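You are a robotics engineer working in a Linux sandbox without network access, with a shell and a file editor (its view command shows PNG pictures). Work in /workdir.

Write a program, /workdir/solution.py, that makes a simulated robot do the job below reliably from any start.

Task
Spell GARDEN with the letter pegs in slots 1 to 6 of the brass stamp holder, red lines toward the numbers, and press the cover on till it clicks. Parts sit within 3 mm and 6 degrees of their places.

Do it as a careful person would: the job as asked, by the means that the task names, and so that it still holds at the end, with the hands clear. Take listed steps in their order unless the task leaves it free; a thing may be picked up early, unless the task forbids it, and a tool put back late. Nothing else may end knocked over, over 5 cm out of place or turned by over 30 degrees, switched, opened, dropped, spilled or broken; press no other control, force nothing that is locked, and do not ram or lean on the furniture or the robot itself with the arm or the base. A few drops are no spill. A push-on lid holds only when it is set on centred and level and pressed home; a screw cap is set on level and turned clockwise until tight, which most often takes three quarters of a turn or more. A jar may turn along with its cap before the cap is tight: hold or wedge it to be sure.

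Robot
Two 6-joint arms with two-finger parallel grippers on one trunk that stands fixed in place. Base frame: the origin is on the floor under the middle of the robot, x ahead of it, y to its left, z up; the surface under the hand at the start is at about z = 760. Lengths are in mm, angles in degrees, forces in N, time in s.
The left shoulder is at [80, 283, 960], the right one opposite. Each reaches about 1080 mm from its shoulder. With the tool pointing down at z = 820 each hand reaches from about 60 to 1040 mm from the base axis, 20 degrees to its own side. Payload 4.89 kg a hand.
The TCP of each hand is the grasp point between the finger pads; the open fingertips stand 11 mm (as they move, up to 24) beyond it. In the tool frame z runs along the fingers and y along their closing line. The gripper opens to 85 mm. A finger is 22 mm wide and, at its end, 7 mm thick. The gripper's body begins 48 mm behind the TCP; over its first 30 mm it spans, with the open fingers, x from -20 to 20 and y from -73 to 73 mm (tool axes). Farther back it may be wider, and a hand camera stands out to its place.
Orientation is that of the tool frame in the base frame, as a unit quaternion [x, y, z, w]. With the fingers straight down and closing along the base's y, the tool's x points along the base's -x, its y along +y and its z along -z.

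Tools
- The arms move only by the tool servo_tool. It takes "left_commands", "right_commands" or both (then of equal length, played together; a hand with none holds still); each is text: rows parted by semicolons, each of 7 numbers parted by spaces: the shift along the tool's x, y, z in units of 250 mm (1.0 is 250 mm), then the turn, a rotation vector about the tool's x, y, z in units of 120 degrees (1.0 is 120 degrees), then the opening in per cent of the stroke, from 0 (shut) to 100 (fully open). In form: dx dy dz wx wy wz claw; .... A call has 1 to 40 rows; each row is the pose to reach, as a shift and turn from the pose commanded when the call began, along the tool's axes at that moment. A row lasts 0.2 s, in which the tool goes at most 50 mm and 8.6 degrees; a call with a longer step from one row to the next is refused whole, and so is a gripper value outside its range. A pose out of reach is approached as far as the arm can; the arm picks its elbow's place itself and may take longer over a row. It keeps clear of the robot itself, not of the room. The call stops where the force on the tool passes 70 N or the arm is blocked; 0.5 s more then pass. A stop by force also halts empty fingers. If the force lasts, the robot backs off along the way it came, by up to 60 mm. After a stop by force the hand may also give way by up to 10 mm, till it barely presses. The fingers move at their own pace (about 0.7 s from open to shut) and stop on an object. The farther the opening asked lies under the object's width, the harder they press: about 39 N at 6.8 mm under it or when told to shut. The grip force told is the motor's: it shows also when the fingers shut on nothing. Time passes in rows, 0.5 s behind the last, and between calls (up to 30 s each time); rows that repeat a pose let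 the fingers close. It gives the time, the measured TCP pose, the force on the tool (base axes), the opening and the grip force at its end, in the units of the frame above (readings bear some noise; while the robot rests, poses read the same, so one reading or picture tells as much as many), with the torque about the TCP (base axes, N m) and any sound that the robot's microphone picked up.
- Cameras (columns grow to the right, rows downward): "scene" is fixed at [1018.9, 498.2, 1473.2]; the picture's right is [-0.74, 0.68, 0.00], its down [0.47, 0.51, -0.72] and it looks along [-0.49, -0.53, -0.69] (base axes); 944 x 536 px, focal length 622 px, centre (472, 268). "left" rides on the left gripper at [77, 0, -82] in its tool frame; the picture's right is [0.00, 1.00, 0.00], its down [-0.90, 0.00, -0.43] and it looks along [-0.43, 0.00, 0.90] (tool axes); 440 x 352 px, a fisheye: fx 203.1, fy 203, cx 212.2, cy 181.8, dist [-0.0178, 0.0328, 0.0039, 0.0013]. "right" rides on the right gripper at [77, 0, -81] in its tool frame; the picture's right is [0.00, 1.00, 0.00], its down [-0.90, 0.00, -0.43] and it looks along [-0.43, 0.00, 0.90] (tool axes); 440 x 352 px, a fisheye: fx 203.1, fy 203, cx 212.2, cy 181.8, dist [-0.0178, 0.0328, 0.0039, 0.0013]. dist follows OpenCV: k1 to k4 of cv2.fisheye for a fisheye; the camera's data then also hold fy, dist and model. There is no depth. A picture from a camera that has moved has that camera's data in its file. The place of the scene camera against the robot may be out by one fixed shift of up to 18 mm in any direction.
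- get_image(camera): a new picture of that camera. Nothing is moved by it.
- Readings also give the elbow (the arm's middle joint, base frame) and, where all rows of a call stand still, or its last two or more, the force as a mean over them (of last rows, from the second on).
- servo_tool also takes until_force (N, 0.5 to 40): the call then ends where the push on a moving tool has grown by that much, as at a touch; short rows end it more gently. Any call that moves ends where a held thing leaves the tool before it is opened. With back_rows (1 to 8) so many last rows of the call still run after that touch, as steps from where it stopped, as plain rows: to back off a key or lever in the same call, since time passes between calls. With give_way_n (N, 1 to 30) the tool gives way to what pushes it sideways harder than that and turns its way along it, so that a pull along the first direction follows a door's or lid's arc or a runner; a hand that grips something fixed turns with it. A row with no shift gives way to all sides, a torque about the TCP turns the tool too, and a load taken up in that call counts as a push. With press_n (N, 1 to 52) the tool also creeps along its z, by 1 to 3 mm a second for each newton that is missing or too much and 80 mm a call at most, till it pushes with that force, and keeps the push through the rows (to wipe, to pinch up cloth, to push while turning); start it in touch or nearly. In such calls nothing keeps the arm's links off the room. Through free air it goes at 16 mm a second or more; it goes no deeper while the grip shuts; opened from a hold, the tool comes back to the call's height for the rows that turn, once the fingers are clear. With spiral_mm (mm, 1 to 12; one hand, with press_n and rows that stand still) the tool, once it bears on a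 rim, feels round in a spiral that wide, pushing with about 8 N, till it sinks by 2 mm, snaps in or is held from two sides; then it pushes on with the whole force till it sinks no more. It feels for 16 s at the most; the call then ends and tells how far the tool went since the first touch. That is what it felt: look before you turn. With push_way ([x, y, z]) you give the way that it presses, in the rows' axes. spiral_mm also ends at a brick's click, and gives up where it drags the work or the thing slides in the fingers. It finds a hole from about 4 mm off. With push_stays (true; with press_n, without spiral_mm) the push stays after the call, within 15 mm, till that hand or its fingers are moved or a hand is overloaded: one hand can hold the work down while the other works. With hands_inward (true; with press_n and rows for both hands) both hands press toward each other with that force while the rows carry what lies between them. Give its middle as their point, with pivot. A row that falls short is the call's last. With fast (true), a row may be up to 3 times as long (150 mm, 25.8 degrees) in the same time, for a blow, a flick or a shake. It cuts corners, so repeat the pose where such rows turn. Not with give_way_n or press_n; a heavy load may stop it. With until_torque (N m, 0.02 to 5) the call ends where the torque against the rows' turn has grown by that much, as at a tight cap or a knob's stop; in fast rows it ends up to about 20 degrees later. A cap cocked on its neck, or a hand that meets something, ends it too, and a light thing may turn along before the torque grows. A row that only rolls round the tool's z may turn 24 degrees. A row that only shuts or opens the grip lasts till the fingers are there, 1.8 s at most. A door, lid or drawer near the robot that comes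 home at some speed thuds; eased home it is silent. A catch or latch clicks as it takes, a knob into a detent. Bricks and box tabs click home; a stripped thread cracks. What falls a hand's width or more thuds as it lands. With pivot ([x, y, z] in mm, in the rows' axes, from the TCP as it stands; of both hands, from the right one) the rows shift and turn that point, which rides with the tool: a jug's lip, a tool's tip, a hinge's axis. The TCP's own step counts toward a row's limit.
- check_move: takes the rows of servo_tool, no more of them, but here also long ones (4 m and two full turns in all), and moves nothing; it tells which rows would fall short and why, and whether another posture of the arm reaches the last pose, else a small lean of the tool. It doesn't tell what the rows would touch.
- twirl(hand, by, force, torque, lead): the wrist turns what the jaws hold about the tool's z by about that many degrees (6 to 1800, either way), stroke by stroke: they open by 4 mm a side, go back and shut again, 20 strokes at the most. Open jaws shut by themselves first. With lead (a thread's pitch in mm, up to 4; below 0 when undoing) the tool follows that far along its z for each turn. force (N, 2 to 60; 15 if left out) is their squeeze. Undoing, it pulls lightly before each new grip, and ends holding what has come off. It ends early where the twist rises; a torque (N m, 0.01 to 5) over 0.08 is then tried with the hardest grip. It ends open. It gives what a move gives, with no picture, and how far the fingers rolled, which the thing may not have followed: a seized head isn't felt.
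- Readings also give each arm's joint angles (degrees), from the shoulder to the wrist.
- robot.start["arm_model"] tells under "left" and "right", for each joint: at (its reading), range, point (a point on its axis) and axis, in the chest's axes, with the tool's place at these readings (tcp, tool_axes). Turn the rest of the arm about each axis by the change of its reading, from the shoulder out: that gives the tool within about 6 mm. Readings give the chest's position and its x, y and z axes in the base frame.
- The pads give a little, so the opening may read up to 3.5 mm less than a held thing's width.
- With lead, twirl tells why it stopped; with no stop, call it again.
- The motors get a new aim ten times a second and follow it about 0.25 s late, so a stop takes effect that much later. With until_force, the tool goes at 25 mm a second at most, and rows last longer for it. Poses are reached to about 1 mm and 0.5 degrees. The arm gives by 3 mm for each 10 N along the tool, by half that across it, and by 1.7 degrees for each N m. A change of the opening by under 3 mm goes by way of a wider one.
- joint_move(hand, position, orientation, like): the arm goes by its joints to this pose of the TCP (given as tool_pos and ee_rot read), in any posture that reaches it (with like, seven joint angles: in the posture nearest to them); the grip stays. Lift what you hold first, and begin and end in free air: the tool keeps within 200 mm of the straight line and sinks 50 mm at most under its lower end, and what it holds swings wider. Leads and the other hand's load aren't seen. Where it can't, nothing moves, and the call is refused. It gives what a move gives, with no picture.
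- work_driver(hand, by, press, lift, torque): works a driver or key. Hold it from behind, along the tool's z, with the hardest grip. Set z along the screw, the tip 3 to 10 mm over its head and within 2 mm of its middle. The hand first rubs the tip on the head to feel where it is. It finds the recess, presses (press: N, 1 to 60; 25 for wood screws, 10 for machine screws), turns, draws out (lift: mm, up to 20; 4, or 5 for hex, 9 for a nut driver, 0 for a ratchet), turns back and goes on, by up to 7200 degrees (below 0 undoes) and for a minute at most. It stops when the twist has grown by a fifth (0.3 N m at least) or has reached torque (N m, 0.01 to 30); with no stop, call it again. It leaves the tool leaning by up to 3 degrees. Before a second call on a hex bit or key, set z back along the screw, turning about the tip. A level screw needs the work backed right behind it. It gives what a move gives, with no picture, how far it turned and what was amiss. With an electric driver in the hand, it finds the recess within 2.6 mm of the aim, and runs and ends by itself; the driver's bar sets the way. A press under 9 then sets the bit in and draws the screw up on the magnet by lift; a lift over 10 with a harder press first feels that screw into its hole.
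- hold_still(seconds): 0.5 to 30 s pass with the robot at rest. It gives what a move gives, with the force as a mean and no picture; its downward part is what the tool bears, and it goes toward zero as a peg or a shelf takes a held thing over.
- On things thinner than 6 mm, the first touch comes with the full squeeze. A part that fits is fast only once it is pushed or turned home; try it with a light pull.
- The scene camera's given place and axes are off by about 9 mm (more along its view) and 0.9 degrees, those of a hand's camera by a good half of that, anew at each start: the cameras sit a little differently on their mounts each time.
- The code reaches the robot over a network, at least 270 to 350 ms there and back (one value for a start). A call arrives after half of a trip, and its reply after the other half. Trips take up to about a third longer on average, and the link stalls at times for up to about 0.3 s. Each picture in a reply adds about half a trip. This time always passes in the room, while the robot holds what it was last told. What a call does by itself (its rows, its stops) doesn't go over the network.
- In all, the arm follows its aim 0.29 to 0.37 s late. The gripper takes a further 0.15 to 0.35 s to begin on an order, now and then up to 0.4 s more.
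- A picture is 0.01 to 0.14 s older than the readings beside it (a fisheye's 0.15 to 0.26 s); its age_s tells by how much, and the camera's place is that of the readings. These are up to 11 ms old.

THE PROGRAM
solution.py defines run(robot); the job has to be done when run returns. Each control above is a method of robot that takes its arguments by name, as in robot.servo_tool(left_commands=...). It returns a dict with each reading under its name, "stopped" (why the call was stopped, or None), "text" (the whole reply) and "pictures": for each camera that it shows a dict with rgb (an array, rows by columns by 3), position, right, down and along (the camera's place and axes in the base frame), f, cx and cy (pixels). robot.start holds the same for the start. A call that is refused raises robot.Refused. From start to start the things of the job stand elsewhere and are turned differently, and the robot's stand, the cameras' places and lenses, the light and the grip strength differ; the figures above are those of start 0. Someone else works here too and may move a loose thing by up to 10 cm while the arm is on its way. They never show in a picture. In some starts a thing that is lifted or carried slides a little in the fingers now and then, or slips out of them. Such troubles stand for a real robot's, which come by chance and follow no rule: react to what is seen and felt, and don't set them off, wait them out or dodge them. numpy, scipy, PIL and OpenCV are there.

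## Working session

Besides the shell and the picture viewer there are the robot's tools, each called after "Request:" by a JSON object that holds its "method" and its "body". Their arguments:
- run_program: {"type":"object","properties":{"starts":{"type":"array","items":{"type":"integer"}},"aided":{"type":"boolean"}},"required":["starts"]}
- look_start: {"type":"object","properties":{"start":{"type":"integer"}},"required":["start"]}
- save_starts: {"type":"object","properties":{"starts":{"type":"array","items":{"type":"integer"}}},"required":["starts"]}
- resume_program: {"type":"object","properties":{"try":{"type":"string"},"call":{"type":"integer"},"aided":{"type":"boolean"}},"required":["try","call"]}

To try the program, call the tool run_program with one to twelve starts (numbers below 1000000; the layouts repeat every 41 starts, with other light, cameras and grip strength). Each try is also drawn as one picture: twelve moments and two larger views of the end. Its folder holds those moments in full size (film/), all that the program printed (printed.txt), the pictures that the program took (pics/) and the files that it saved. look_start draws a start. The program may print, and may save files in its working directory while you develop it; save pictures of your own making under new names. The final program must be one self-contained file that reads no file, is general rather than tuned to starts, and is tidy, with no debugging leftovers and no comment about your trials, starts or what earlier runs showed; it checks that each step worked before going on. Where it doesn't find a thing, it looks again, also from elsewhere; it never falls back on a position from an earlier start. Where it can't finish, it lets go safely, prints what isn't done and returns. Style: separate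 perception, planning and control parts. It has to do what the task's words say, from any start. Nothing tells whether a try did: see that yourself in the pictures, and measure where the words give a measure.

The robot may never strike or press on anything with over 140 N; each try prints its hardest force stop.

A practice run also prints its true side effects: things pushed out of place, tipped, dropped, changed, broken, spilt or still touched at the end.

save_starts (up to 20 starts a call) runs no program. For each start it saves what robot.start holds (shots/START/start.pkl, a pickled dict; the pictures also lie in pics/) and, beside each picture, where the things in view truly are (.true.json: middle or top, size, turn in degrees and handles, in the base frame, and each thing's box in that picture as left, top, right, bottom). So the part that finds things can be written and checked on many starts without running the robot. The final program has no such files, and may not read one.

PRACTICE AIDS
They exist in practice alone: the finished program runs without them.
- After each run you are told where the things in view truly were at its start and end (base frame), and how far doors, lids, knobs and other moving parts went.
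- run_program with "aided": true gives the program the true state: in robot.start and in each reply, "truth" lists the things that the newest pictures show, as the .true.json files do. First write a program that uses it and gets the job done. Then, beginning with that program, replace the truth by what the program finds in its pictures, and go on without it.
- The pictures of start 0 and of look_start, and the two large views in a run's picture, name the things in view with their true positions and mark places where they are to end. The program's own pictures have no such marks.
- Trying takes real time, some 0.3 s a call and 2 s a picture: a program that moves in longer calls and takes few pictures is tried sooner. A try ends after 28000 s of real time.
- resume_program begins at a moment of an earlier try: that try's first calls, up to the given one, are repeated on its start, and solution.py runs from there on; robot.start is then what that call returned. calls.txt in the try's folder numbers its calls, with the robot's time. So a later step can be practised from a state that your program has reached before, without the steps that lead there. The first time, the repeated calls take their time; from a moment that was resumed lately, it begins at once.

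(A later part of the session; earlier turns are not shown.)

```bash
cd /workdir && cat parts/c_views.py parts/d_holder.py
```

```text
# ======================================================================================
# Perception: pictures and the fitting of shapes to them
# ======================================================================================

class Camera:
    """A hand's fisheye camera; mount is its pose in the tool frame."""

    FIELD = 60.0

    def __init__(self, picture, tool):
        axes = np.array([picture["right"], picture["down"], picture["along"]]).T
        self.given_mount = tool.inv() @ Pose(picture["position"], Rotation.from_matrix(axes).as_matrix())
        self.mount = self.given_mount
        self.focal = np.array([picture["f"], picture["fy"]], np.float32)
        self.centre = np.array([picture["cx"], picture["cy"]], np.float32)
        self.dist = np.array(picture["dist"], np.float32)
        rows, columns = picture["rgb"].shape[:2]
        self.rays = self.directions(grid(range(rows), range(columns))[:, ::-1]).reshape(rows, columns, 3)
        self.field = np.pad(np.float32(self.rays[3:-3, 3:-3, 2] > np.cos(np.radians(self.FIELD))), 3)

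    def spread(self, angle):
        k, square = self.dist, angle * angle
        return angle * (1 + square * (k[0] + square * (k[1] + square * (k[2] + square * k[3]))))

    def pixels(self, points):
        radius = np.sqrt(points[..., 0] ** 2 + points[..., 1] ** 2) + 1e-6
        scale = self.spread(np.arctan2(radius, points[..., 2])) / radius
        return points[..., :2] * scale[..., None] * self.focal + self.centre

    def directions(self, pixels):
        flat = (pixels - self.centre) / self.focal
        angles = np.linspace(0, np.pi / 2, 400)
        angle = np.interp(norm(flat), self.spread(angles), angles)[..., None]
        return np.concatenate([unit(flat) * np.sin(angle), np.cos(angle)], -1)


def sample(image, pixels):
    """The image's values at these (column, row) places; zero outside it."""
    places = pixels.reshape(-1, 2).astype(np.float32)
    padded = np.resize(places, (len(places) // 512 + 1, 512, 2))
    values = cv2.remap(image, padded, None, cv2.INTER_LINEAR).reshape((-1,) + image.shape[2:])
    return values[:len(places)].reshape(pixels.shape[:-1] + image.shape[2:])


def blurred(image, sigma):
    return cv2.GaussianBlur(image, (0, 0), sigma)


def ramp(value, low, high):
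    """0 at low, 1 at high, level beyond them."""
    return np.clip((value - low) / (high - low), 0, 1)


def tint(rgb, weights):
    """A mix of the colour channels, as a share of the brightness."""
    return rgb @ np.float32(weights) / (rgb.max(-1) + 30)


REDNESS, WARMTH, YELLOWNESS, BLUENESS = (1, -2, 1), (1, 0, -1), (0, 1, -1), (-1, 0.6, 0.4)


class View:
    """A picture from a hand, with the tool's pose and opening at that time."""

    def __init__(self, rgb, camera, tool, opening):
        self.camera, self.tool, self.gripper = camera, tool, hand(round(opening))[:7].grown(0.5)
        self.rgb = self.balanced(rgb.astype(np.float32))

    @staticmethod
    def balanced(rgb):
        """Take out the colour cast: the table and the gripper are grey."""
        greyish = (np.ptp(rgb, axis=2) < 0.25 * rgb.max(2)) & (rgb.max(2) > 30) & (rgb.max(2) < 170)
        if greyish.sum() < 500:
            return rgb
        cast = np.median(rgb[greyish] / rgb[greyish].mean(1, keepdims=True), axis=0)
        return np.minimum(rgb * (cast.max() / cast), 255)

    @property
    def eye(self):
        return self.tool @ self.camera.mount

    def project(self, points, mount=None):
        eye = self.eye if mount is None else self.tool @ mount
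        return self.camera.pixels((points - eye.p.astype(points.dtype)) @ eye.R.astype(points.dtype))

    def ray(self, pixel):
        return self.eye.R @ self.camera.directions(np.asarray(pixel, float))

    def meet(self, pixel, z):
        """Where the pixel's ray comes to this height."""
        ray = self.ray(pixel)
        return self.eye.p + ray * (z - self.eye.p[2]) / min(ray[2], -0.05)

    @cached_property
    def open_field(self):
        """1 where the picture shows the room, 0 where it shows the hand or the lens's rim."""
        mount, rays = self.camera.mount, self.camera.rays[::2, ::2]
        hidden = self.gripper.hide(mount.p, mount(300 * rays.reshape(-1, 3))).reshape(rays.shape[:2])
        return cv2.resize(np.float32(~hidden), self.rgb.shape[1::-1]) * self.camera.field

    @cached_property
    def cues(self):
        """Per pixel: how wooden, how red, how green-bright, and whether the room shows."""
        redness = tint(blurred(self.rgb, 0.7), REDNESS)
        around = (cv2.medianBlur(np.uint8(np.clip(128 + 250 * redness, 0, 255)), 15) - np.float32(128)) / 250
        red = ramp(redness - np.clip(around, -0.15, 0.1), 0.02, 0.25)
        wooden = ramp(tint(self.rgb, WARMTH), 0.04, 0.14) * ramp(redness, 0.3, 0.15)
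        wooden = np.maximum(wooden, 0.7 * ramp(self.rgb[..., 0], 240, 252))
        return np.dstack([wooden, red, blurred(self.rgb[..., 1], 0.8), self.open_field])

    @cached_property
    def slopes(self):
        """Per pixel: the gradients of brightness and of warmth, along columns and rows."""
        rgb = blurred(self.rgb, 1.0)
        layers = [np.log(rgb[..., 1] + 25), 2 * tint(rgb, WARMTH)]
        return np.dstack([slope for layer in layers for slope in np.gradient(layer)[::-1]])

    def grain(self, point):
        """The size of a pixel at this point."""
        return norm(point - self.eye.p) / self.camera.focal[0]

    def shows(self, points, screens=NOTHING):
        hidden = (self.gripper.at(self.tool) + screens).hide(self.eye.p, points)
        return (sample(self.camera.field, self.project(points)) > 0.9) & ~hidden

    def level_patch(self, z):
        """A square of points at this height over which the view looks; rows run along x."""
        ticks = np.arange(-240, 240, 2.5)
        return grid(ticks, ticks, [0]).reshape(len(ticks), -1, 3) + self.meet((self.camera.centre[0], 130), z)

    def colours_at(self, points):
        pixels = self.project(points)
        return sample(blurred(self.rgb, 0.8), pixels), sample(self.open_field, pixels) > 0.9


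def best_views(views, point, count):
    """The views that show a point closest."""
    near = point + grid((-12, 12), (-12, 12), [0])
    return sorted((view for view in views if view.shows(near).all()), key=lambda view: view.grain(point))[:count]


class Outline:
    """Points on a thing's edges, and the rule by which an edge shows in a picture.

    Each point has a tangent and the normals of the two faces that meet there. contrast
    rates the step between the colours just inside and just outside the edge.
    """

    def __init__(self, edges, spacing, contrast, rim_only=False, solid=NOTHING):
        rows = []
        for a, b, one, two in np.array(edges, float):
            count = max(1, round(norm(b - a) / spacing))
            rows += [(a + (b - a) * (i + 1) / (count + 1), unit(b - a), one, two) for i in range(count)]
        self.points, self.tangents, self.one, self.two = np.array(rows).transpose(1, 0, 2)
        self.contrast, self.rim_only, self.solid = contrast, rim_only, solid.grown(-0.3)

    def marks(self, view, pose, reach, screens=NOTHING):
        """Look across each visible edge point for the edge, up to reach pixels away."""
        eye = pose.inv()(view.eye.p)
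        one, two = (np.sum((eye - self.points) * normal, 1) > 0 for normal in (self.one, self.two))
        seen = (one ^ two if self.rim_only else one | two) & ~self.solid.hide(eye, self.points)
        seen &= view.shows(pose(self.points), screens + view.gripper.grown(2.0).at(view.tool))
        points, tangents = self.points[seen], self.tangents[seen]
        outward = np.where(one[:, None], self.two, self.one)[seen]
        pixels = view.project(pose(points))
        along = view.project(pose(points + tangents)) - pixels
        across = unit(along[:, ::-1] * [1, -1])
        across *= np.sign(np.sum(across * (view.project(pose(points + outward)) - pixels), 1))[:, None]
        steps = np.arange(-reach - 1.75, reach + 1.76, 0.25)
        places = pixels[:, None] + steps[:, None] * across[:, None]
        colours = np.mean([sample(view.rgb, places + k * along[:, None]) for k in (-1.5, 0, 1.5)], 0)
        rating, steps = self.contrast(colours[:, :-6], colours[:, 6:]), steps[3:-3]
        best = (rating * (1 - 0.5 * (steps / (reach + 1)) ** 2)).argmax(1)
        peak = rating[np.arange(len(best)), best]
        weight = np.clip(rating - 0.7 * peak[:, None], 0, None) * (np.abs(steps - steps[best, None]) < 1.3)
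        offset = weight @ steps / (weight.sum(1) + 1e-6)
        found = (peak > 4) & (np.abs(steps[best]) <= reach)
        return Marks(view, points, pixels + offset[:, None] * across, across, found * ramp(peak, 0, 20))


@dataclass
class Marks:
    """Edge points of a shape and the pixels at which a view shows them."""
    view: View
    points: np.ndarray
    pixels: np.ndarray
    across: np.ndarray
    weight: np.ndarray

    def misses(self, pose, mount=None):
        return np.sum((self.view.project(pose(self.points), mount) - self.pixels) * self.across, 1)

    def __call__(self, pose, mount=None):
        return self.misses(pose, mount) * self.weight / 0.5

    def hits(self, pose):
        return (self.weight > 0) & (np.abs(self.misses(pose)) < 1.0)


def box_edges(solid):
    """The edges of upright boxes, each as (start, end, normal, normal)."""
    edges = []
    for centre, half in zip(solid.centres, solid.halves):
        for k, (s, t) in itertools.product(range(3), grid((-1, 1), (-1, 1))):
            along, one, two = np.roll(np.eye(3), k, 0) * [[1], [s], [t]]
            middle = centre + (one + two) * half
            edges.append((middle - along * half, middle + along * half, one, two))
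    return edges


def settle(residuals, spread, step):
    """Improve a step so that it zeroes the residuals, outliers aside; spread is its likely size."""
    free = np.diag(spread)[np.flatnonzero(spread)]
    x, here = np.linalg.lstsq(free.T, step, rcond=None)[0], residuals(step)
    if not here.any():
        return step
    J = np.transpose([(residuals(step + 0.02 * way) - here) / 0.02 for way in free])
    change = np.zeros(len(free))
    for _ in range(12):
        left = here + J @ change
        weight = 1 / (1 + (left / max(1.0, 2 * np.median(np.abs(left[here != 0])))) ** 2)
        change = -np.linalg.solve(J.T * weight @ J + np.eye(len(free)), J.T * weight @ here + x)
    return step + change @ free


def fit(pose, spread, reaches, measure):
    """Move a pose to agree with the terms that measure(pose, reach) gives, in ever narrower bands.

    spread is the likely error of the pose: three shifts and three turns, in its own axes.
    """
    def moved(step):
        return pose @ Pose().nudged(step)

    step = np.zeros(6)
    for reach in reaches:
        terms = measure(moved(step), reach)
        step = settle(lambda s: np.concatenate([term(moved(s)) for term in terms]), spread, step)
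    return moved(step)


def agreement(outline, views, pose, screens=NOTHING):
    """The share of the visible edge points that lie on edges in the pictures."""
    hits = np.concatenate([outline.marks(view, pose, 2.0, screens).hits(pose) for view in views])
    return hits.sum() / max(len(hits), 20)


def best_match(points, *cues):
    """The level pose that suits all cues best, up to a half turn, and how well.

    A cue is a layer over the points and a pattern, a function of the thing's own x and y.
    """
    ticks = np.arange(-100, 100.1, points[1, 0, 0] - points[0, 0, 0])
    x, y = np.meshgrid(ticks, ticks, indexing="ij")
    scores = []
    for yaw in np.radians(np.arange(0, 180, 3)):
        u, v = x * np.cos(yaw) + y * np.sin(yaw), y * np.cos(yaw) - x * np.sin(yaw)
        scores.append(np.prod([cv2.filter2D(np.float32(layer), -1, np.float32(pattern(u, v))).clip(0)
                               for layer, pattern in cues], 0))
    turn, row, column = np.unravel_index(np.argmax(scores), np.shape(scores))
    return Pose(points[row, column], rot_z(3 * turn)), scores[turn][row, column] ** (1 / len(cues))


def patch(inside, outside):
    """A pattern that averages over one region and takes off the average over another."""
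    return inside / inside.sum() - outside / outside.sum()


def within(u, v, half_u, half_v):
    return (np.abs(u) < half_u) & (np.abs(v) < half_v)


# ======================================================================================
# Perception: the holder, the cameras' mounts, the cover, the bare table
# ======================================================================================

def top_face_edges(x0, x1, y0, y1, z, hole=False):
    """The four sides of a level rectangle, facing out of a face or into a hole."""
    corners = np.array([(x0, y0, z), (x1, y0, z), (x1, y1, z), (x0, y1, z)], float)
    outward = np.array([(0, -1, 0), (1, 0, 0), (0, 1, 0), (-1, 0, 0)]) * (-1 if hole else 1)
    return [(corners[i], corners[(i + 1) % 4], UP, outward[i]) for i in range(4)]


def brighter_inside(inner, outer):
    return (inner - outer) @ np.float32([0.5, 0.5, 0])


SLOT_HALF, SLOT_LIP = (9.5, 11.4), -1.0
SLOT_PLACES = [seat(slot).p[0] for slot in range(len(WORD))]
HOLDER_BODY = Outline(top_face_edges(-88, 88, -25, 25, 0), 4.0, brighter_inside)


@lru_cache(maxsize=None)
def holder_outline(filled):
    edges = top_face_edges(-88, 88, -28, 22, 0)
    for slot, x in enumerate(SLOT_PLACES):
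        if slot not in filled:
            edges += top_face_edges(x - SLOT_HALF[0], x + SLOT_HALF[0], -SLOT_HALF[1], SLOT_HALF[1], SLOT_LIP, True)
    heads = sum((PEG.at(seat(slot))[:1] for slot in filled), NOTHING)
    return Outline(edges, 5.0, brighter_inside, solid=heads.grown(np.array([0, 6, 0])))


def spot_holder(view, table, filled=()):
    """A rough pose of the holder's body in one view, up to a half turn, and how well it suits."""
    points = view.level_patch(table + HOLDER_HEIGHT)
    rgb, seen = view.colours_at(points)
    brass = ramp(tint(rgb, YELLOWNESS), 0.1, 0.5) * seen
    light = (ramp(rgb[..., 0] / (blurred(rgb[..., 0], 8) + 10), 0.4, 1.2) - 0.75) * seen

    def body(u, v):
        return patch(within(u, v, 88, 25), within(u, v, 98, 35) & ~within(u, v, 90, 27))

    def slots(u, v):
        return patch(within(u, v, 88, 25) & ~within(u, v, 67, 16), within(u, v, 65, 9))

    return best_match(points, (brass, body)) if filled else best_match(points, (brass, body), (light, slots))


def both_ways(body):
    """The two poses of the holder that have this body."""
    return [body @ Pose(R=rot_z(turn)) @ Pose([0, 3, 0]) for turn in (0, 180)]


def fit_outline(outline, views, pose, spread, reaches, screens=NOTHING):
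    return fit(pose, spread, reaches, lambda at, reach: [outline.marks(view, at, reach, screens) for view in views])


def calibrate(camera, views, bodies, table):
    """Set a camera's mount from its views of the empty holder and the rough body found in each.

    Gives the holder's pose and the least share of its edge points that agree in a view.
    """
    spread = np.array([5, 5, 6, 0.6, 0.6, 0.6, 20, 20, 1.5, 0, 0, 5])

    def adjust(outline, origin, starts, step):
        for reach in (3, 3, 2, 2):
            marks = [outline.marks(view, start, reach) for view, start in zip(views, starts)]
            step = settle(lambda s: np.concatenate([m(origin.nudged(s[6:]), camera.given_mount.nudged(s[:6]))
                                                    for m in marks]), spread, step)
            camera.mount, starts = camera.given_mount.nudged(step[:6]), [origin.nudged(step[6:])] * len(views)
        return min(agreement(outline, [view], starts[0]) for view in views), starts[0], step

    level = bodies[0].at_height(table + HOLDER_HEIGHT)
    bodies = [body @ Pose(R=rot_z(180 * (abs(wrap(body.yaw - level.yaw)) > 90))) for body in bodies]
    bodies = [fit_outline(HOLDER_BODY, [view], body, [6, 6, 8, 0, 0, 3], (10, 6, 3, 2))
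              for view, body in zip(views, bodies)]
    _, body, step = adjust(HOLDER_BODY, level, bodies, np.zeros(12))
    holder = max(both_ways(body), key=lambda pose: agreement(holder_outline(()), views, pose))
    step = np.r_[step[:6], 0, 0, step[8], 0, 0, 0]
    share, holder, _ = adjust(holder_outline(()), holder.at_height(level.p[2]), [holder] * len(views), step)
    return holder, share


def bluer_inside(inner, outer):
    return norm(inner - outer) * ramp(tint(inner, BLUENESS) - tint(outer, BLUENESS), -0.005, 0.03)


def browner_inside(inner, outer):
    return norm(inner - outer) * ramp(tint(inner, REDNESS) - tint(outer, REDNESS), -0.01, 0.02)


PLATE_OUTLINE = Outline(box_edges(COVER[:1]), 4.0, bluer_inside, rim_only=True, solid=COVER[1:2].grown(1.0))


def knob_outline(view, cover):
    """The two flanks of the knob as the view sees them."""
    sight = unit(cover.inv()(view.eye.p) - KNOB)
    side = unit(np.cross(sight, [1, 0.01, 0]))
    ways = [rot(sight * angle) @ side for angle in range(0, 360, 15)]
    rim = [(KNOB + KNOB_RADIUS * way, np.cross(sight, way), way) for way in ways if abs(way[2]) < 0.3]
    return Outline([(point - along, point + along, sight, way) for point, along, way in rim], 4.0, browner_inside)


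def fit_cover(views, pose, spread, reaches=(6, 4, 2, 2)):
    """The cover's pose fitted to the views, and the share of its edge points that agree."""
    def measure(at, reach):
        return [outline.marks(view, at, reach) for view in views for outline in (PLATE_OUTLINE, knob_outline(view, at))]
    pose = fit(pose, spread, reaches, measure)
    return pose, agreement(PLATE_OUTLINE, views, pose)


def refine_cover(views, pose):
    """Like fit_cover, for a cover that may lie rolled about its length; on its feet it has no roll."""
    pose, share = fit_cover(views, pose, [4, 4, 4, 12, 3, 2], (6, 6, 4, 2, 2))
    roll = heading(pose.R[2, [2, 1]])
    return (pose, share) if abs(roll) > 9 else fit_cover(views, pose @ Pose(R=rot([-roll, 0, 0])), [3, 3, 3, 0, 3, 2])


def spot_cover(view, table, roll):
    """A rough pose of the cover in one view, on its feet or rolled onto a side, and how well it suits."""
    attitude = Pose(R=rot([roll, 0, 0]))
    _, knob_aside, knob_above = attitude(KNOB)
    points = view.level_patch(table + BOARD_HEIGHT / 2 - COVER.at(attitude).corners[..., 2].min())
    rgb, seen = view.colours_at(points)
    blue = (ramp(tint(rgb, BLUENESS), 0.0, 0.1) + ramp(tint(rgb, BLUENESS), -0.15, 0.0) - 1) * seen
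    rgb, seen = view.colours_at(points + knob_above * UP)
    brown = ramp(tint(rgb, REDNESS), 0.01, 0.07) * ramp(tint(rgb, WARMTH), 0.08, 0.2) * seen

    def plate(u, v):
        inside = within(u, v, 85, 4 if roll else 15) & (np.abs(u) > 18)
        return patch(inside, within(u, v, 97, 27) & ~within(u, v, 90, 20))

    def knob(u, v):
        away = np.hypot(u, v - knob_aside)
        return patch(away < 11, np.abs(away - 21) < 4)

    pose, score = best_match(points, (blue, plate), (brown, knob))
    return pose @ attitude, score


def find_cover(views, table):
    """The cover's pose, if the views show it."""
    best, found = 0.3, None
    for view, roll in itertools.product(views, (0, 90, -90)):
        pose, score = spot_cover(view, table, roll)
        if score > best:
            pose = fit_cover([view], pose, [8, 8, 3, 0, 0, 3])[0]
            pose, share = refine_cover(best_views(views, pose.p, 3) or [view], pose)
            if share * score > best and -15 < COVER.at(pose).corners[..., 2].min() - table < 40:
                best, found = share * score, pose
    return found


def even_spots(views, table):
    """Places where the table or a board is flat and plain for some way around."""
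    disc = np.array([point for point in grid(*[range(-27, 28, 3)] * 2, [0]) if norm(point) < 28])
    spots = []
    for spot in grid(range(540, 741, 20), range(-540, 601, 20), [table]):
        steepness = [np.percentile(norm(sample(view.slopes, view.project(spot + disc))), 98)
                     for view in best_views(views, spot, 2) if view.shows(spot + disc).all()]
        if min(steepness, default=1.0) < 0.045:
            spots.append(spot)
    return spots
```

```bash
cd /workdir && cat parts/e_pegs.py
```

```text
# ======================================================================================
# Perception: the pegs
# ======================================================================================

@dataclass(eq=False)
class Peg:
    """A peg as last seen; letter is None while its face is unread."""
    pose: Pose
    letter: str | None
    likeness: float = 0.0
    evidence: float = 0.0
    examined: bool = False

    @property
    def middle(self):
        return self.pose(PEG_MIDDLE)

    @property
    def solid(self):
        return PEG.at(self.pose)

    @property
    def upright(self):
        return self.pose.R[2, 2] > 0.985


FACE_STEP = 0.75
FACE_X, FACE_Y = FACE_STEP * np.arange(-11, 12), FACE_STEP * np.arange(-15, 16)
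FACE_POINTS = grid(FACE_X, FACE_Y, [0])


@lru_cache(maxsize=None)
def print_on(letter):
    """How much the print darkens a peg's face, on a grid four times as fine as FACE_POINTS."""
    if letter is None:
        return np.mean([print_on(each) for each in GLYPHS], 0)
    x, y = np.meshgrid(np.linspace(FACE_X[0], FACE_X[-1], 4 * len(FACE_X) - 3),
                       np.linspace(FACE_Y[0], FACE_Y[-1], 4 * len(FACE_Y) - 3), indexing="ij")
    points, away = np.dstack([x, y - GLYPH_MIDDLE]), np.inf
    for stroke in GLYPHS[letter]:
        for a, b in itertools.pairwise(np.array(stroke, float)):
            share = np.clip((points - a) @ (b - a) / norm(b - a) ** 2, 0, 1)
            away = np.minimum(away, norm(points - a - share[..., None] * (b - a)))
    ink = ramp(np.maximum(away - GLYPH_STROKE / 2, np.abs(points[..., 1]) - GLYPH_HEIGHT / 2), 0.1, -0.1)
    line = ramp(np.maximum(np.abs(x) - 7.1, np.abs(y - RED_LINE[1]) - 0.8), 0.1, -0.1)
    return np.float32(ink + 0.75 * line)


def expected_face(letter, blur_x, blur_y):
    fine = cv2.GaussianBlur(print_on(letter), (0, 0), sigmaX=4 * blur_y / FACE_STEP, sigmaY=4 * blur_x / FACE_STEP)
    return -fine[::4, ::4].ravel()


def standard(values):
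    return unit(values - values.mean(-1, keepdims=True))


class FaceMatch:
    """Compares the face of a peg in one view with the print of a letter, shading aside."""

    def __init__(self, view, pose, screens=NOTHING):
        self.view = view
        seen = view.shows(pose(FACE_POINTS), screens)
        facing = unit(view.eye.p - pose.p) @ pose.R[:, 2]
        self.usable = facing > 0.3 and seen.mean() > 0.8
        if self.usable:
            self.seen = seen
            pixels_per_mm = norm(view.project(pose(np.eye(3)[:2])) - view.project(pose.p))
            self.blur, self.sharpness = 0.9 / pixels_per_mm, np.sqrt(pixels_per_mm.prod())
            x, y, _ = FACE_POINTS[seen].T
            self.shading = np.linalg.qr(np.c_[np.ones(len(x)), x, y, x * y])[0]

    def detail(self, values):
        return unit(values - self.shading @ (values @ self.shading))

    def observed(self, pose):
        """The print on the face: its brightness as a share of what it would be without the strokes."""
        face = sample(self.view.rgb, self.view.project(pose(FACE_POINTS)))[:, 1].reshape(len(FACE_X), -1) + 5
        blank = cv2.morphologyEx(face, cv2.MORPH_CLOSE, cv2.getStructuringElement(cv2.MORPH_ELLIPSE, (9, 15)))
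        return self.detail((face / blank).ravel()[self.seen])

    def likeness(self, pose):
        """The best correlation with each letter, within a small shift."""
        seen = np.array([self.observed(pose @ Pose(shift)) for shift in 0.3 * grid(range(-3, 4), range(-3, 4), [0])])
        return np.array([(seen @ self.expected(letter)).max() for letter in GLYPHS])

    def expected(self, letter):
        return self.detail(expected_face(letter, *self.blur)[self.seen])

    def term(self, letter):
        expected = self.expected(letter)
        return lambda pose: 25 * self.sharpness * (self.observed(pose) - expected)


def face_matches(views, pose, screens=NOTHING):
    return [match for match in (FaceMatch(view, pose, screens) for view in views) if match.usable]


def read_letter(views, pose, screens=NOTHING):
    """The letter on a peg's face and its likeness, or None where the views leave it in doubt."""
    matches = face_matches(views, pose, screens)
    if not matches:
        return None, 0.0
    likeness = np.average([match.likeness(pose) for match in matches], 0, [match.sharpness ** 4 for match in matches])
    second, best = np.sort(likeness)[-2:]
    sure = best > 0.85 and 1 - second > 1.25 * (1 - best) and max(match.sharpness for match in matches) > 0.55
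    return list(GLYPHS)[likeness.argmax()] if sure else None, best


PEG_EDGES = [edge for edge in box_edges(PEG[:1]) + box_edges(PEG[1:]) if np.abs(edge[0][:2]).max() > 12
             or min(edge[0][2], edge[1][2]) < -HEAD_LENGTH]
PEG_OUTLINE = Outline(PEG_EDGES, 4.0, lambda inner, outer: norm(inner - outer) / 1.5, solid=PEG)


def fit_peg(views, pose, letter, spread, reaches=(3, 2, 2), screens=NOTHING):
    def measure(at, reach):
        faces = [match.term(letter) for match in face_matches(views, at, screens)]
        return faces + [PEG_OUTLINE.marks(view, at, reach, screens) for view in views]
    return fit(pose, spread, reaches, measure)


EDGE_PROBES = np.array([[a + share * (b - a) for share in (0.2, 0.5, 0.8)] for a, b, _, _ in PEG_EDGES])
WOOD_PROBES = np.vstack([grid((-w, w), (-7, 7), z) for w, z in ((10.5, (-4, -14)), (9, (-23, -31)))]
                        + [grid((-5.5, 5.5), (-w, w), z) for w, z in ((13, (-4, -14)), (11, (-23, -31)))])
FOOT_PROBES = grid((-6, 0, 6), (-8, 0, 8), [-PEG_LENGTH])
RIM_PROBES = np.vstack([grid((-9, 9), (-7, 0, 7), [1 - PEG_LENGTH]), grid((-5, 0, 5), (-11, 11), [1 - PEG_LENGTH])])
LINE_PROBES = RED_LINE + grid((-4, 0, 4), [0], [0])
PRINT_CHOICE = np.flatnonzero((np.abs(FACE_POINTS[:, :2] / FACE_STEP % 3) < 0.5).all(1))
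PRINT_LOOK = standard(expected_face(None, 1.3, 1.3)[PRINT_CHOICE])


def peg_evidence(view, R, p):
    """How well a view bears out each of many peg poses: above zero for, below zero against."""
    R, p = np.float32(R), np.float32(p)
    eye = np.einsum("ni,nij->nj", np.float32(view.eye.p) - p, R)
    solid = PEG.grown(-0.4)

    def probe(points):
        pixels = view.project(np.float32(points) @ R.transpose(0, 2, 1) + p[:, None])
        cues = sample(view.cues, pixels)
        return pixels, cues, (cues[..., 3] > 0.9) & ~solid.hide(eye[:, None], points)

    def mean(values, seen):
        return (values * seen).sum(1) / (seen.sum(1) + 1e-3)

    pixels, _, seen = probe(EDGE_PROBES.reshape(-1, 3))
    pixels, seen = pixels.reshape(len(p), -1, 3, 2), seen.reshape(len(p), -1, 3)
    along = pixels[:, :, 2] - pixels[:, :, 0]
    slopes = (sample(view.slopes, pixels) * seen[..., None]).sum(2) / (seen.sum(2)[..., None] + 1e-3)
    steep = norm(slopes[..., 0::2] * unit(along)[..., 1:] - slopes[..., 1::2] * unit(along)[..., :1])
    edges = mean(steep / (steep + 0.05) - 0.4, seen.sum(2) * norm(along))
    _, cues, seen = probe(WOOD_PROBES)
    wood = mean(cues[..., 0] - 1, seen)
    _, cues, seen = probe(RIM_PROBES)
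    rim = mean(cues[..., 1] - 0.1, seen) * (R[:, 2, 2] < 0.9)
    facing = unit(eye - PEG_MIDDLE)[:, 2]
    _, cues, seen = probe(FOOT_PROBES)
    foot = mean(cues[..., 1] - 0.6, seen) * ramp(-facing, 0.1, 0.45)
    _, cues, seen = probe(FACE_POINTS[PRINT_CHOICE])
    face = (standard(cues[..., 2]) @ PRINT_LOOK - 0.5) * ramp(seen.mean(1), 0.7, 0.9)
    _, cues, seen = probe(LINE_PROBES)
    face = (face + 0.3 * mean(cues[..., 1] - 0.2, seen)) * ramp(facing, 0.15, 0.5)
    return 3 * edges + 2 * wood + 0.5 * rim + 1.5 * foot + 2 * face


def evidence_for(views, pose):
    return np.mean([max(peg_evidence(view, pose.R[None], pose.p[None])[0], -0.5) for view in views])


def patches(view, mask, table, least_area, most_area):
    """The patches of a mask that cover so many square mm of a peg, each as (grain, view, middle pixel)."""
    _, _, stats, middles = cv2.connectedComponentsWithStats(np.uint8(mask & (view.open_field > 0.9)))
    spots = []
    for area, pixel in zip(stats[1:, cv2.CC_STAT_AREA], middles[1:]):
        grain = view.grain(view.meet(pixel, table + 25))
        if area >= 4 and least_area < area * grain ** 2 < most_area and grain < 1.8:
            spots.append((grain, view, pixel))
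    return spots


def red_spots(view, table):
    """What may be the red line or the red foot of a peg."""
    return patches(view, (view.cues[..., 1] > 0.35) & (view.rgb[..., 0] - view.rgb[..., 2] > 20), table, 6, 700)


def ink_spots(view, table):
    """What may be the letter on a peg: it still shows where glare has bleached the red line."""
    blank = cv2.morphologyEx(view.rgb, cv2.MORPH_CLOSE, cv2.getStructuringElement(cv2.MORPH_ELLIPSE, (9, 9)))
    wooden = (tint(blank, WARMTH) > 0.06) | (blank[..., 0] > 245)
    return patches(view, wooden & (view.rgb[..., 0] < 0.8 * blank[..., 0]), table, 45, 230)


def turns(leans, rolls, yaws):
    return Rotation.from_euler("ZYZ", grid(yaws, leans, rolls), degrees=True).as_matrix()


STANDING = turns([0], [0], range(0, 360, 12))
FALLEN = np.concatenate([turns([25, 55, 87], range(0, 360, 90), range(0, 360, 15)), turns([180], [0], range(0, 180, 15))])


def guesses(view, pixel, levels, attitudes):
    """Poses of a peg resting on one of these levels that put its letter or one of its red parts at this pixel."""
    eye, ray = view.eye.p, view.ray(pixel)
    lowest = (attitudes[:, 2] @ PEG.corners.reshape(-1, 3).T).min(1)
    rim = RED_FOOT + UP + attitudes[:, 2] * [9, 11, 0]
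    facing, standing = -attitudes[..., 2] @ ray, attitudes[:, 2, 2] > 0.95
    R, p = [], []
    for anchor, shown in ((RED_LINE, facing > 0.1), ([0, GLYPH_MIDDLE, 0], standing), (RED_FOOT, facing < -0.1),
                          (rim, (np.abs(facing) < 0.6) & ~standing)):
        arm = np.einsum("nij,nj->ni", attitudes, np.broadcast_to(anchor, rim.shape))
        for level in levels:
            R.append(attitudes[shown])
            p.append((eye + ray * ((level - lowest + arm[:, 2] - eye[2]) / ray[2])[:, None] - arm)[shown])
    return np.concatenate(R), np.concatenate(p)


def search_peg(views, R, p, spread):
    """The pose best borne out near the guesses, by trying ever smaller random changes."""
    random, score = np.random.default_rng(0), np.zeros(0)
    kept_R, kept_p = R[:0], p[:0]
    for keep, scale in ((12, 1.0), (8, 0.7), (4, 0.5), (2, 0.3), (1, 0.0)):
        score = np.r_[score, np.mean([np.maximum(peg_evidence(view, R, p), -0.5) for view in views], 0)]
        best = np.argsort(-score)[:keep]
        kept_R, kept_p, score = np.r_[kept_R, R][best], np.r_[kept_p, p][best], score[best]
        if score[0] < -0.25:
            break
        parent = np.arange(200) % len(best)
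        step = random.normal(size=(200, 6)) * spread * scale
        R = Rotation.from_rotvec(step[:, 3:], degrees=True).as_matrix() @ kept_R[parent]
        p = kept_p[parent] + (kept_R[parent] - R) @ PEG_MIDDLE + step[:, :3]
    return Pose(kept_p[0], kept_R[0]), score[0]


def refine_peg(views, pose, screens=NOTHING, height_doubt=2.0):
    """Fit a peg closely and read it."""
    if pose.R[2, 2] > 0.985:
        pose, spread = Pose(pose.p, rot_z(pose.yaw)), [3, 3, height_doubt, 0, 0, 6]
    else:
        spread = [3, 3, 3, 5, 5, 5]
    pose = fit_peg(views, pose, None, spread, screens=screens)
    options = [Pose(pose.p, pose.R @ rot_z(turn)) for turn in (0, 180)]
    pose = max(options, key=lambda option: read_letter(views, option, screens)[1])
    pose = fit_peg(views, pose, read_letter(views, pose, screens)[0], spread, (2, 2), screens)
    return Peg(pose, *read_letter(views, pose, screens), evidence_for(views, pose))


def find_pegs(views, table, wanted, holder, filled):
    """The loose pegs in these views, among the places that wanted(point) accepts."""
    red, ink = (sorted((spot for view in views for spot in find(view, table)), key=lambda spot: spot[0])
                for find in (red_spots, ink_spots))
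    seated = sum((RED_STRIPE.at(holder @ seat(slot)) for slot in filled), NOTHING)
    pegs = []
    for spots, attitudes, spread in ((red + ink, STANDING, [1.5, 1.5, 0.7, 0, 0, 5]), (red, FALLEN, [2, 2, 1, 4, 4, 7])):
        for _, view, pixel in spots:
            point, sight = view.meet(pixel, table + 25), (view.eye.p, view.meet(pixel, table)[None])
            if not wanted(point) or sum((peg.solid for peg in pegs), seated).grown(3.0).hide(*sight)[0]:
                continue
            levels = [0, BOARD_HEIGHT] + [HOLDER_HEIGHT, PEG_LENGTH] * HOLDER.at(holder).grown(20).hide(*sight).sum()
            chosen = best_views(views, point, 3) or [view]
            pose, score = search_peg(chosen, *guesses(view, pixel, table + np.array(levels), attitudes), np.array(spread))
            if score > 0.3:
                peg = refine_peg(chosen, pose)
                believed = peg.likeness > 0.85 or attitudes is FALLEN and peg.evidence > 0.6
                believed &= peg.upright or not HOLDER.at(holder).grown(5.0).hold(peg.middle)
                taken = [other.middle for other in pegs] + [(holder @ seat(slot))(PEG_MIDDLE) for slot in filled]
                if believed and all(norm(peg.middle - middle) > 18 for middle in taken):
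                    pegs.append(peg)
    return pegs


def confirm_peg(view, peg, table, screens=NOTHING):
    """The peg fitted anew to one close view, or None if it is no longer there."""
    if peg.upright:
        standing = [peg.pose.at_height(level + PEG_LENGTH) for level in (table, table + BOARD_HEIGHT)]
        seen = max((refine_peg([view], pose, screens, 0.0) for pose in standing),
                   key=lambda option: option.likeness - norm(option.middle - peg.middle) / 300)
        seen = seen if seen.letter else refine_peg([view], peg.pose, screens)
        return seen if seen.letter and norm(seen.middle - peg.middle) < 10 else None
    pose = fit_peg([view], peg.pose, peg.letter, [1, 1, 1, 2, 2, 2], screens=screens)
    evidence = evidence_for([view], pose)
    return Peg(pose, peg.letter, peg.likeness, evidence, peg.examined) if evidence > 0.4 else None


def find_held_peg(view, expected, letter):
    """The pose of a held peg, which may have slid down between the pads; None if it doesn't show its letter."""
    for match in face_matches([view], expected):
        misfit = match.term(letter)
        pose = min((expected @ Pose([0, 0, -slide]) for slide in range(-5, 11)), key=lambda at: norm(misfit(at)))
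        pose = fit(pose, [0.15, 0.7, 2, 0, 0, 1], range(3), lambda *_: [misfit])
        if face_likeness([view], pose, letter) > 0.83:
            return pose
    return None


def face_likeness(views, pose, letter):
    """How like this letter the face is in the view that shows it best; zero if none shows it."""
    return max((match.likeness(pose)[list(GLYPHS).index(letter)] for match in face_matches(views, pose)), default=0.0)


def letters_seated(views, holder, filled):
    return {slot: face_likeness(views, holder @ seat(slot), WORD[slot]) for slot in filled}


def track_holder(view, holder, filled, screens=NOTHING):
    """The holder's pose fitted anew to one view, or None if it has left its place."""
    outline = holder_outline(filled)

    def share(pose):
        return agreement(outline, [view], pose, screens)

    pose = max((fit_outline(outline, [view], holder, [1.5, 1.5, 0, 0, 0, 0.3], reaches, screens)
                for reaches in ((2, 2, 2), (5, 3, 2, 2))), key=share)
    by_whole_slots = max(share(pose @ Pose([SLOT_PITCH * count, 0, 0])) for count in (-2, -1, 1, 2))
    return pose if share(pose) > max(0.65, by_whole_slots - 0.04) else None


def find_holder(view, table, filled):
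    """The holder's pose, if this view shows it."""
    body, score = spot_holder(view, table, filled)
    outline, rated = holder_outline(filled), []
    body = fit_outline(HOLDER_BODY, [view], body, [6, 6, 2 if filled else 8, 0, 0, 3], (10, 6, 3, 2))
    for pose in both_ways(body):
        pose = fit_outline(outline, [view], pose, [1, 1, 1, 0, 0, 1], (2, 2))
        letters = letters_seated([view], pose, filled).values()
        rated.append((agreement(outline, [view], pose) + sum(letters) / len(WORD), agreement(outline, [view], pose), pose))
    _, share, pose = max(rated, key=lambda entry: entry[0])
    return pose.at_height(table + HOLDER_HEIGHT) if score > 0.25 and share > 0.6 else None
```

```bash
cd /workdir && cat parts/f_planning.py
```

```text
# ======================================================================================
# Planning: what is known, paths, reach, grips
# ======================================================================================

SAFE_HEIGHT = 60.0     # nothing in the working area stands higher above the table
TRAVEL_HEIGHT = 122.0  # at this height of the TCP the hand and its load clear all that
FULL_OPENING = 85.0


class Scene:
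    """What is known of the table and the things on it."""

    def __init__(self):
        self.table, self.holder, self.cover = NOMINAL_TABLE, None, None
        self.filled, self.pegs, self.spots = (), [], []
        self.spare_homes = {}

    def seat(self, slot):
        return self.holder @ seat(slot)

    def peg(self, letter):
        return max((peg for peg in self.pegs if peg.letter == letter), key=lambda peg: peg.likeness, default=None)

    def solids(self, *without):
        """All things on the table but the given ones."""
        solid = sum((PEG.at(seat(slot)) for slot in self.filled), HOLDER).at(self.holder)
        if self.cover and self.cover not in without:
            solid += COVER.at(self.cover)
        return sum((peg.solid for peg in self.pegs if peg not in without), solid)

    def shortfall(self, solid):
        """How much higher a solid has to be to pass over everything."""
        return max(0.0, self.table + SAFE_HEIGHT - solid.corners[..., 2].min())


def tool_turn(yaw, tilt=0.0):
    """The tool pointing down, turned by yaw; a positive tilt raises its camera."""
    return rot_z(yaw) @ rot([0, tilt, 0]) @ DOWN


def lean_and_yaw(R):
    """A tool's orientation as its lean from the vertical (a rotation vector) and its yaw."""
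    axis = np.cross(-UP, R[:, 2])
    lean = unit(axis) * np.degrees(np.arctan2(norm(axis), -R[2, 2]))
    return lean, Pose(R=rot(-lean) @ R @ DOWN).yaw


def line(a, b, step, long_way=False):
    """Tool poses from a to b, each within one row's reach of the one before."""
    (lean_a, yaw_a), (lean_b, yaw_b) = lean_and_yaw(a.R), lean_and_yaw(b.R)
    spin = wrap(yaw_b - yaw_a)
    spin -= 360.0 * np.sign(spin) * long_way
    count = int(np.ceil(max(norm(b.p - a.p) / step, (abs(spin) + norm(lean_b - lean_a)) / 8.3, 1)))
    return [Pose(a.p + t * (b.p - a.p), rot(lean_a + t * (lean_b - lean_a)) @ tool_turn(yaw_a + t * spin))
            for t in np.arange(1, count + 1) / count]


class Kinematics:
    """The joints of one arm, from the robot's own model."""

    def __init__(self, start, side):
        model = start["arm_model"][side]
        chest = Pose(start["chest position"], np.transpose(start["chest axes"]))
        self.used = [i for i, (low, high) in enumerate(model["range"]) if high > low]
        self.zero = np.array(model["at"])[self.used]
        self.low, self.high = np.array(model["range"])[self.used].T
        self.points = chest(np.array(model["point"])[self.used])
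        self.axes = unit(np.array(model["axis"])[self.used] @ chest.R.T)
        self.tool = chest @ Pose(model["tcp"], np.transpose(model["tool_axes"]))
        self.base = self.points[0]

    def forward(self, q):
        link, points, axes = Pose(), [], []
        for point, axis, angle in zip(self.points, self.axes, q - self.zero):
            points.append(link(point))
            axes.append(link.R @ axis)
            R = rot(axis * angle)
            link = link @ Pose(point - R @ point, R)
        return link @ self.tool, np.array(points), np.array(axes)

    def solve(self, goal, q):
        """Joint angles near q that put the tool at the goal, or None."""
        for _ in range(20):
            tool, points, axes = self.forward(q)
            error = np.r_[goal.p - tool.p, 300.0 * np.radians(turn_of(goal.R @ tool.R.T))]
            if norm(error) < 0.5:
                return q
            J = np.hstack([np.cross(axes, tool.p - points), 300.0 * axes]).T
            step = np.degrees(np.linalg.solve(J.T @ J + 25.0 * np.eye(len(q)), J.T @ error))
            q = q + step / max(1.0, np.abs(step).max() / 20.0)
        return None

    def within_limits(self, q, margin):
        return q is not None and np.all(q > self.low + margin) and np.all(q < self.high - margin)

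    def reaches(self, goal, table):
        """Can the tool take this pose with travel to spare in each joint and the wrist above the things?"""
        q = self.zero.copy()
        q[0] += self.axes[0, 2] * wrap(heading(goal.p - self.base) - heading(self.tool.p - self.base))
        q[-1] += self.axes[-1, 2] * wrap(lean_and_yaw(goal.R)[1] - lean_and_yaw(self.forward(q)[0].R)[1])
        q = self.solve(goal, q)
        if q is None:
            return False
        q[-1] = wrap(q[-1])
        return self.within_limits(q, 9.0) and self.forward(q)[1][3:5, 2].min() > table + SAFE_HEIGHT + 65

    def follow(self, poses, q):
        for pose in poses:
            q = self.solve(pose, q)
            if not self.within_limits(q, 1.0):
                return None
        return q

    def route(self, pose, q, legs):
        """Poses along legs (end, step), turning the way round that the wrist allows; None if it can't."""
        poses = []
        for end, step in legs:
            ways = ((way, self.follow(way, q)) for way in (line(pose, end, step, long) for long in (False, True)))
            way, q = next((option for option in ways if option[1] is not None), (None, None))
            if way is None:
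                return None
            poses, pose = poses + way + [end], end
        return poses


@dataclass(eq=False)
class Grip:
    """A way to hold a thing: the tool's pose in the thing's frame, and the width between the pads."""
    solid: Boxes
    tool: Pose
    width: float
    cost: float = 0.0


@dataclass
class Pickup:
    """A grip that one arm can take on a thing where it lies, coming in with this opening."""
    side: str
    grip: Grip
    opening: float
    cost: float


def head_grip(turn, tilt, depth, offset=0.0, cost=0.0):
    """A grip on a peg's head, with the fingertips depth beyond its middle and offset along its x."""
    R, width = tool_turn(turn, tilt), HEAD_SIZE[turn % 180 == 0]
    return Grip(PEG, Pose([offset, 0, -HEAD_LENGTH / 2] + R[:, 2] * (depth - fingertip(width)), R), width, cost)


def knob_grip(turn, tilt, depth):
    """A grip on the cover's knob, with the fingertips depth beyond its middle."""
    R, width = tool_turn(turn, tilt), 2 * KNOB_RADIUS
    return Grip(COVER, Pose(KNOB + R[:, 2] * (depth - fingertip(width)), R), width)


def free_side(slot, filled):
    """The way along the row, +1 or -1, that leads off a seated neighbour; 0 if there is none."""
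    return (slot - 1 in filled) - (slot + 1 in filled)


def setting_grips(slot, filled):
    """Grips to set a peg with: fingers beside the row, off a seated neighbour, camera over the empty slots."""
    offset = 2.0 * free_side(slot, filled)
    return [head_grip(180, 0, 2, offset), head_grip(0, 0, 2, offset, cost=1.0)]


PLAIN_GRIPS = [head_grip(turn, 0, 2) for turn in range(0, 360, 90)]
TURNING_GRIPS = [head_grip(turn, tilt, depth, cost=-depth / 6) for turn in range(0, 360, 90)
                 for tilt in range(-165, 181, 15) for depth in (0, -3)]
KNOB_GRIPS = [knob_grip(turn, 0, 9.5) for turn in (90, 270)]
TILTED_KNOB_GRIPS = [knob_grip(turn, tilt, 6) for turn in (90, 270) for tilt in range(-60, 61, 15)]
RELEASE_LEANS = {0: 0, 90: 1, 105: 1}  # lean at which a thing may be let go: the quarter turns it then lacks


def quarter_turns(R):
    """How many quarter turns a thing with this attitude lacks to stand upright."""
    return 0 if R[2, 2] > 0.985 else 1 if R[2, 2] > -0.6 else 2


def resting(solid, R, spot):
    """The pose in which a solid with this attitude rests with its middle over the spot."""
    corners = solid.at(Pose(R=R)).corners.reshape(-1, 3)
    return Pose(spot - np.r_[corners.mean(0)[:2], corners[:, 2].min()], R)


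class Planner:
    """Chooses arms, grips and places for what the scene holds."""

    def __init__(self, scene, kinematics):
        self.scene, self.kinematics, self.failed = scene, kinematics, []

    def reaches(self, side, tool):
        """Can the arm take this pose, and the one above it from which it travels?"""
        above = tool.at_height(max(tool.p[2], self.scene.table + TRAVEL_HEIGHT))
        return all(self.kinematics[side].reaches(pose, self.scene.table) for pose in (above, tool))

    def approach(self, tool, opening):
        """The tool drawn back along its fingers until the hand is above everything."""
        back = self.scene.shortfall(hand(opening).at(tool)) / -tool.R[2, 2]
        return tool @ Pose([0, 0, -max(back, 25.0)])

    def room(self, tool, opening, obstacles=NOTHING):
        """The hand's clearance in this pose and on its way in; all but the fingers keep well off the table."""
        heights = hand(opening).at(tool).corners[..., 2].min(1) - self.scene.table
        room = min(heights[:4].min(), heights[4:].min() - 17)
        for back in (0, 12, 30, 55):
            solid = hand(opening).at(tool @ Pose([0, 0, -back]))
            room = min(room, solid[:4].gap(obstacles), solid[4:].gap(obstacles) - 4)
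        return room

    def pickups(self, pose, grips, obstacles, least_room):
        """The ways to pick up a thing, the best first."""
        found = []
        for grip in grips:
            tool = pose @ grip.tool
            lean = norm(lean_and_yaw(tool.R)[0])
            if lean > 55 or abs(tool.R[2, 1]) > 0.45:
                continue
            room, opening = max((min(self.room(tool, grip.width + play, obstacles), play / 2), grip.width + play)
                                for play in (7, 12))
            if room < least_room:
                continue
            tried = sum(is_at(tool, other, 12, 20) for other in self.failed)
            cost = grip.cost + lean / 40 + 0.6 * (6 - room) + 4 * tried
            found += [Pickup(side, grip, opening, cost + norm(tool.p - arm.base) / 300)
                      for side, arm in self.kinematics.items()
                      if self.reaches(side, tool) and self.reaches(side, self.approach(tool, opening))]
        return sorted(found, key=lambda pickup: pickup.cost)

    def delivery(self, pose, grips, goal, obstacles, least_room=2.0):
        """A pickup with which the thing can go straight to its goal, or None."""
        return next((pickup for pickup in self.pickups(pose, grips, obstacles, least_room)
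                     if self.reaches(pickup.side, goal @ pickup.grip.tool)), None)

    def releases(self, grip, lacking):
        """Tilts of the tool at which a thing in this grip can be let go to lack so many quarter turns."""
        for tilt in sorted(range(-45, 61, 15), key=abs):
            R = tool_turn(0, tilt) @ grip.tool.R.T
            lean = np.degrees(np.arccos(np.clip(R[2, 2], -1, 1)))
            if RELEASE_LEANS.get(15 * round(lean / 15)) == lacking:
                if self.room(resting(grip.solid, R, self.scene.table * UP) @ grip.tool, grip.width + 10) > 3:
                    yield tilt

    def places(self, side, grip, tilt, tool, obstacles):
        """Poses in which an arm can put down what it holds, the handiest from this tool pose first."""
        yaw = lean_and_yaw(tool.R)[1]
        middle = np.mean([arm.base for arm in self.kinematics.values()], 0)

        def effort(spot):
            return norm(spot - tool.p) / 250 + norm(spot - middle) / 150 + max(0.0, 600 - spot[0]) / 40

        taken = []
        for spot in sorted(self.scene.spots, key=effort):
            free = Boxes.spanning((-1, 1, -1, 1, 0, 30)).at(Pose(spot)).gap(obstacles, 45.0) >= 45
            if free and len(taken) < 14 and all(norm(spot - other) > 50 for other in taken):
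                taken.append(spot)
        for spot, spin in itertools.product(taken, sorted(range(-150, 181, 30), key=abs)):
            pose = resting(grip.solid, tool_turn(yaw + spin, tilt) @ grip.tool.R.T, spot)
            there, solid = pose @ grip.tool, grip.solid.at(pose)
            if (np.abs(solid.corners[..., 0] - 640).max() < 120 and solid.gap(obstacles) > 12
                    and self.room(there, grip.width + 10, obstacles) > 3
                    and self.reaches(side, there) and self.reaches(side, self.approach(there, grip.width + 10))):
                yield pose

    def refuges(self, side, grip, tool):
        """Poses in which to put down something that can't be brought to its goal."""
        tilt = next(itertools.chain(self.releases(grip, 0), self.releases(grip, 1)), 0)
        return self.places(side, grip, tilt, tool, self.scene.solids())

    def workable(self, pose, grips, goal, obstacles):
        """Could a peg let go in this pose be brought to its goal, or else be stood up, with the next grip?"""
        if quarter_turns(pose.R) == 0:
            return self.delivery(pose, grips, goal, obstacles)
        axis = unit(np.cross(UP, pose.R[:, 2]))
        flat = resting(PEG, rot(axis * np.degrees(np.arcsin(pose.R[2, 2]))) @ pose.R,
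                       np.r_[pose(PEG_MIDDLE)[:2], self.scene.table])
        return self.pickups(flat, self.standing_grips, obstacles, 3.0)

    @cached_property
    def standing_grips(self):
        return [grip for grip in TURNING_GRIPS if any(True for _ in self.releases(grip, 0))]

    def relay(self, pose, pickups, lacking, obstacles, suits):
        """One of these pickups, and places that suit to put the thing down from it; None if there is none."""
        ways = [(pickup, tilt) for pickup in pickups for tilt in self.releases(pickup.grip, lacking)]
        for pickup, tilt in sorted(ways, key=lambda way: way[0].cost + abs(way[1]) / 60)[:6]:
            places = filter(suits, self.places(pickup.side, pickup.grip, tilt, pose @ pickup.grip.tool, obstacles))
            first = next(places, None)
            if first:
                return pickup, itertools.chain([first], places)
        return None

    def regrip(self, peg, grips, goal):
        """A relay that brings a peg nearer to a goal that asks for these grips."""
        obstacles = self.scene.solids(peg)
        for least_room in (2.5, 0.5, -2.0):
            pickups = self.pickups(peg.pose, TURNING_GRIPS, obstacles, least_room)
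            for lacking in range(min(quarter_turns(peg.pose.R), 1) + 1):
                plan = self.relay(peg.pose, pickups, lacking, obstacles,
                                  lambda pose: self.workable(pose, grips, goal, obstacles))
                if plan:
                    return plan
        return None

    def cover_delivery(self, cover):
        """A pickup with which a cover in this pose can go straight on, and its place on the holder; or None."""
        holder, obstacles = self.scene.holder, self.scene.solids(self.scene.cover)
        turns = sorted((0, 180), key=lambda turn: abs(wrap(holder.yaw + turn - cover.yaw)))
        for place in (Pose(PLATE_HEIGHT * UP, rot_z(turn)) for turn in turns if cover.R[2, 2] > 0.95):
            pickup = self.delivery(cover, KNOB_GRIPS, holder @ place, obstacles, -1.0)
            if pickup:
                return pickup, place
        return None

    def cover_relay(self):
        """A relay that stands the cover on its feet where it can be put on from."""
        cover, obstacles = self.scene.cover, self.scene.solids(self.scene.cover)
        return self.relay(cover, self.pickups(cover, TILTED_KNOB_GRIPS, obstacles, -1.0), 0, obstacles,
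                          self.cover_delivery)

    def viewpoint(self, side, mount, target, distance, yaw, tilt, load=NOTHING):
        """A tool pose from which the camera looks at the target, drawn in to where the arm reaches."""
        R = tool_turn(yaw, tilt)
        tool = Pose(target - R @ mount([0, -0.15 * distance, 0.99 * distance]), R)
        tool = tool.shifted(self.scene.shortfall((hand(FULL_OPENING) + load).at(tool)) * UP)
        inward = unit((self.kinematics[side].base - tool.p) * [1, 1, 0])
        return next((pose for pose in (tool.shifted(inward * pull) for pull in range(0, 130, 15))
                     if self.reaches(side, pose)), None)
```

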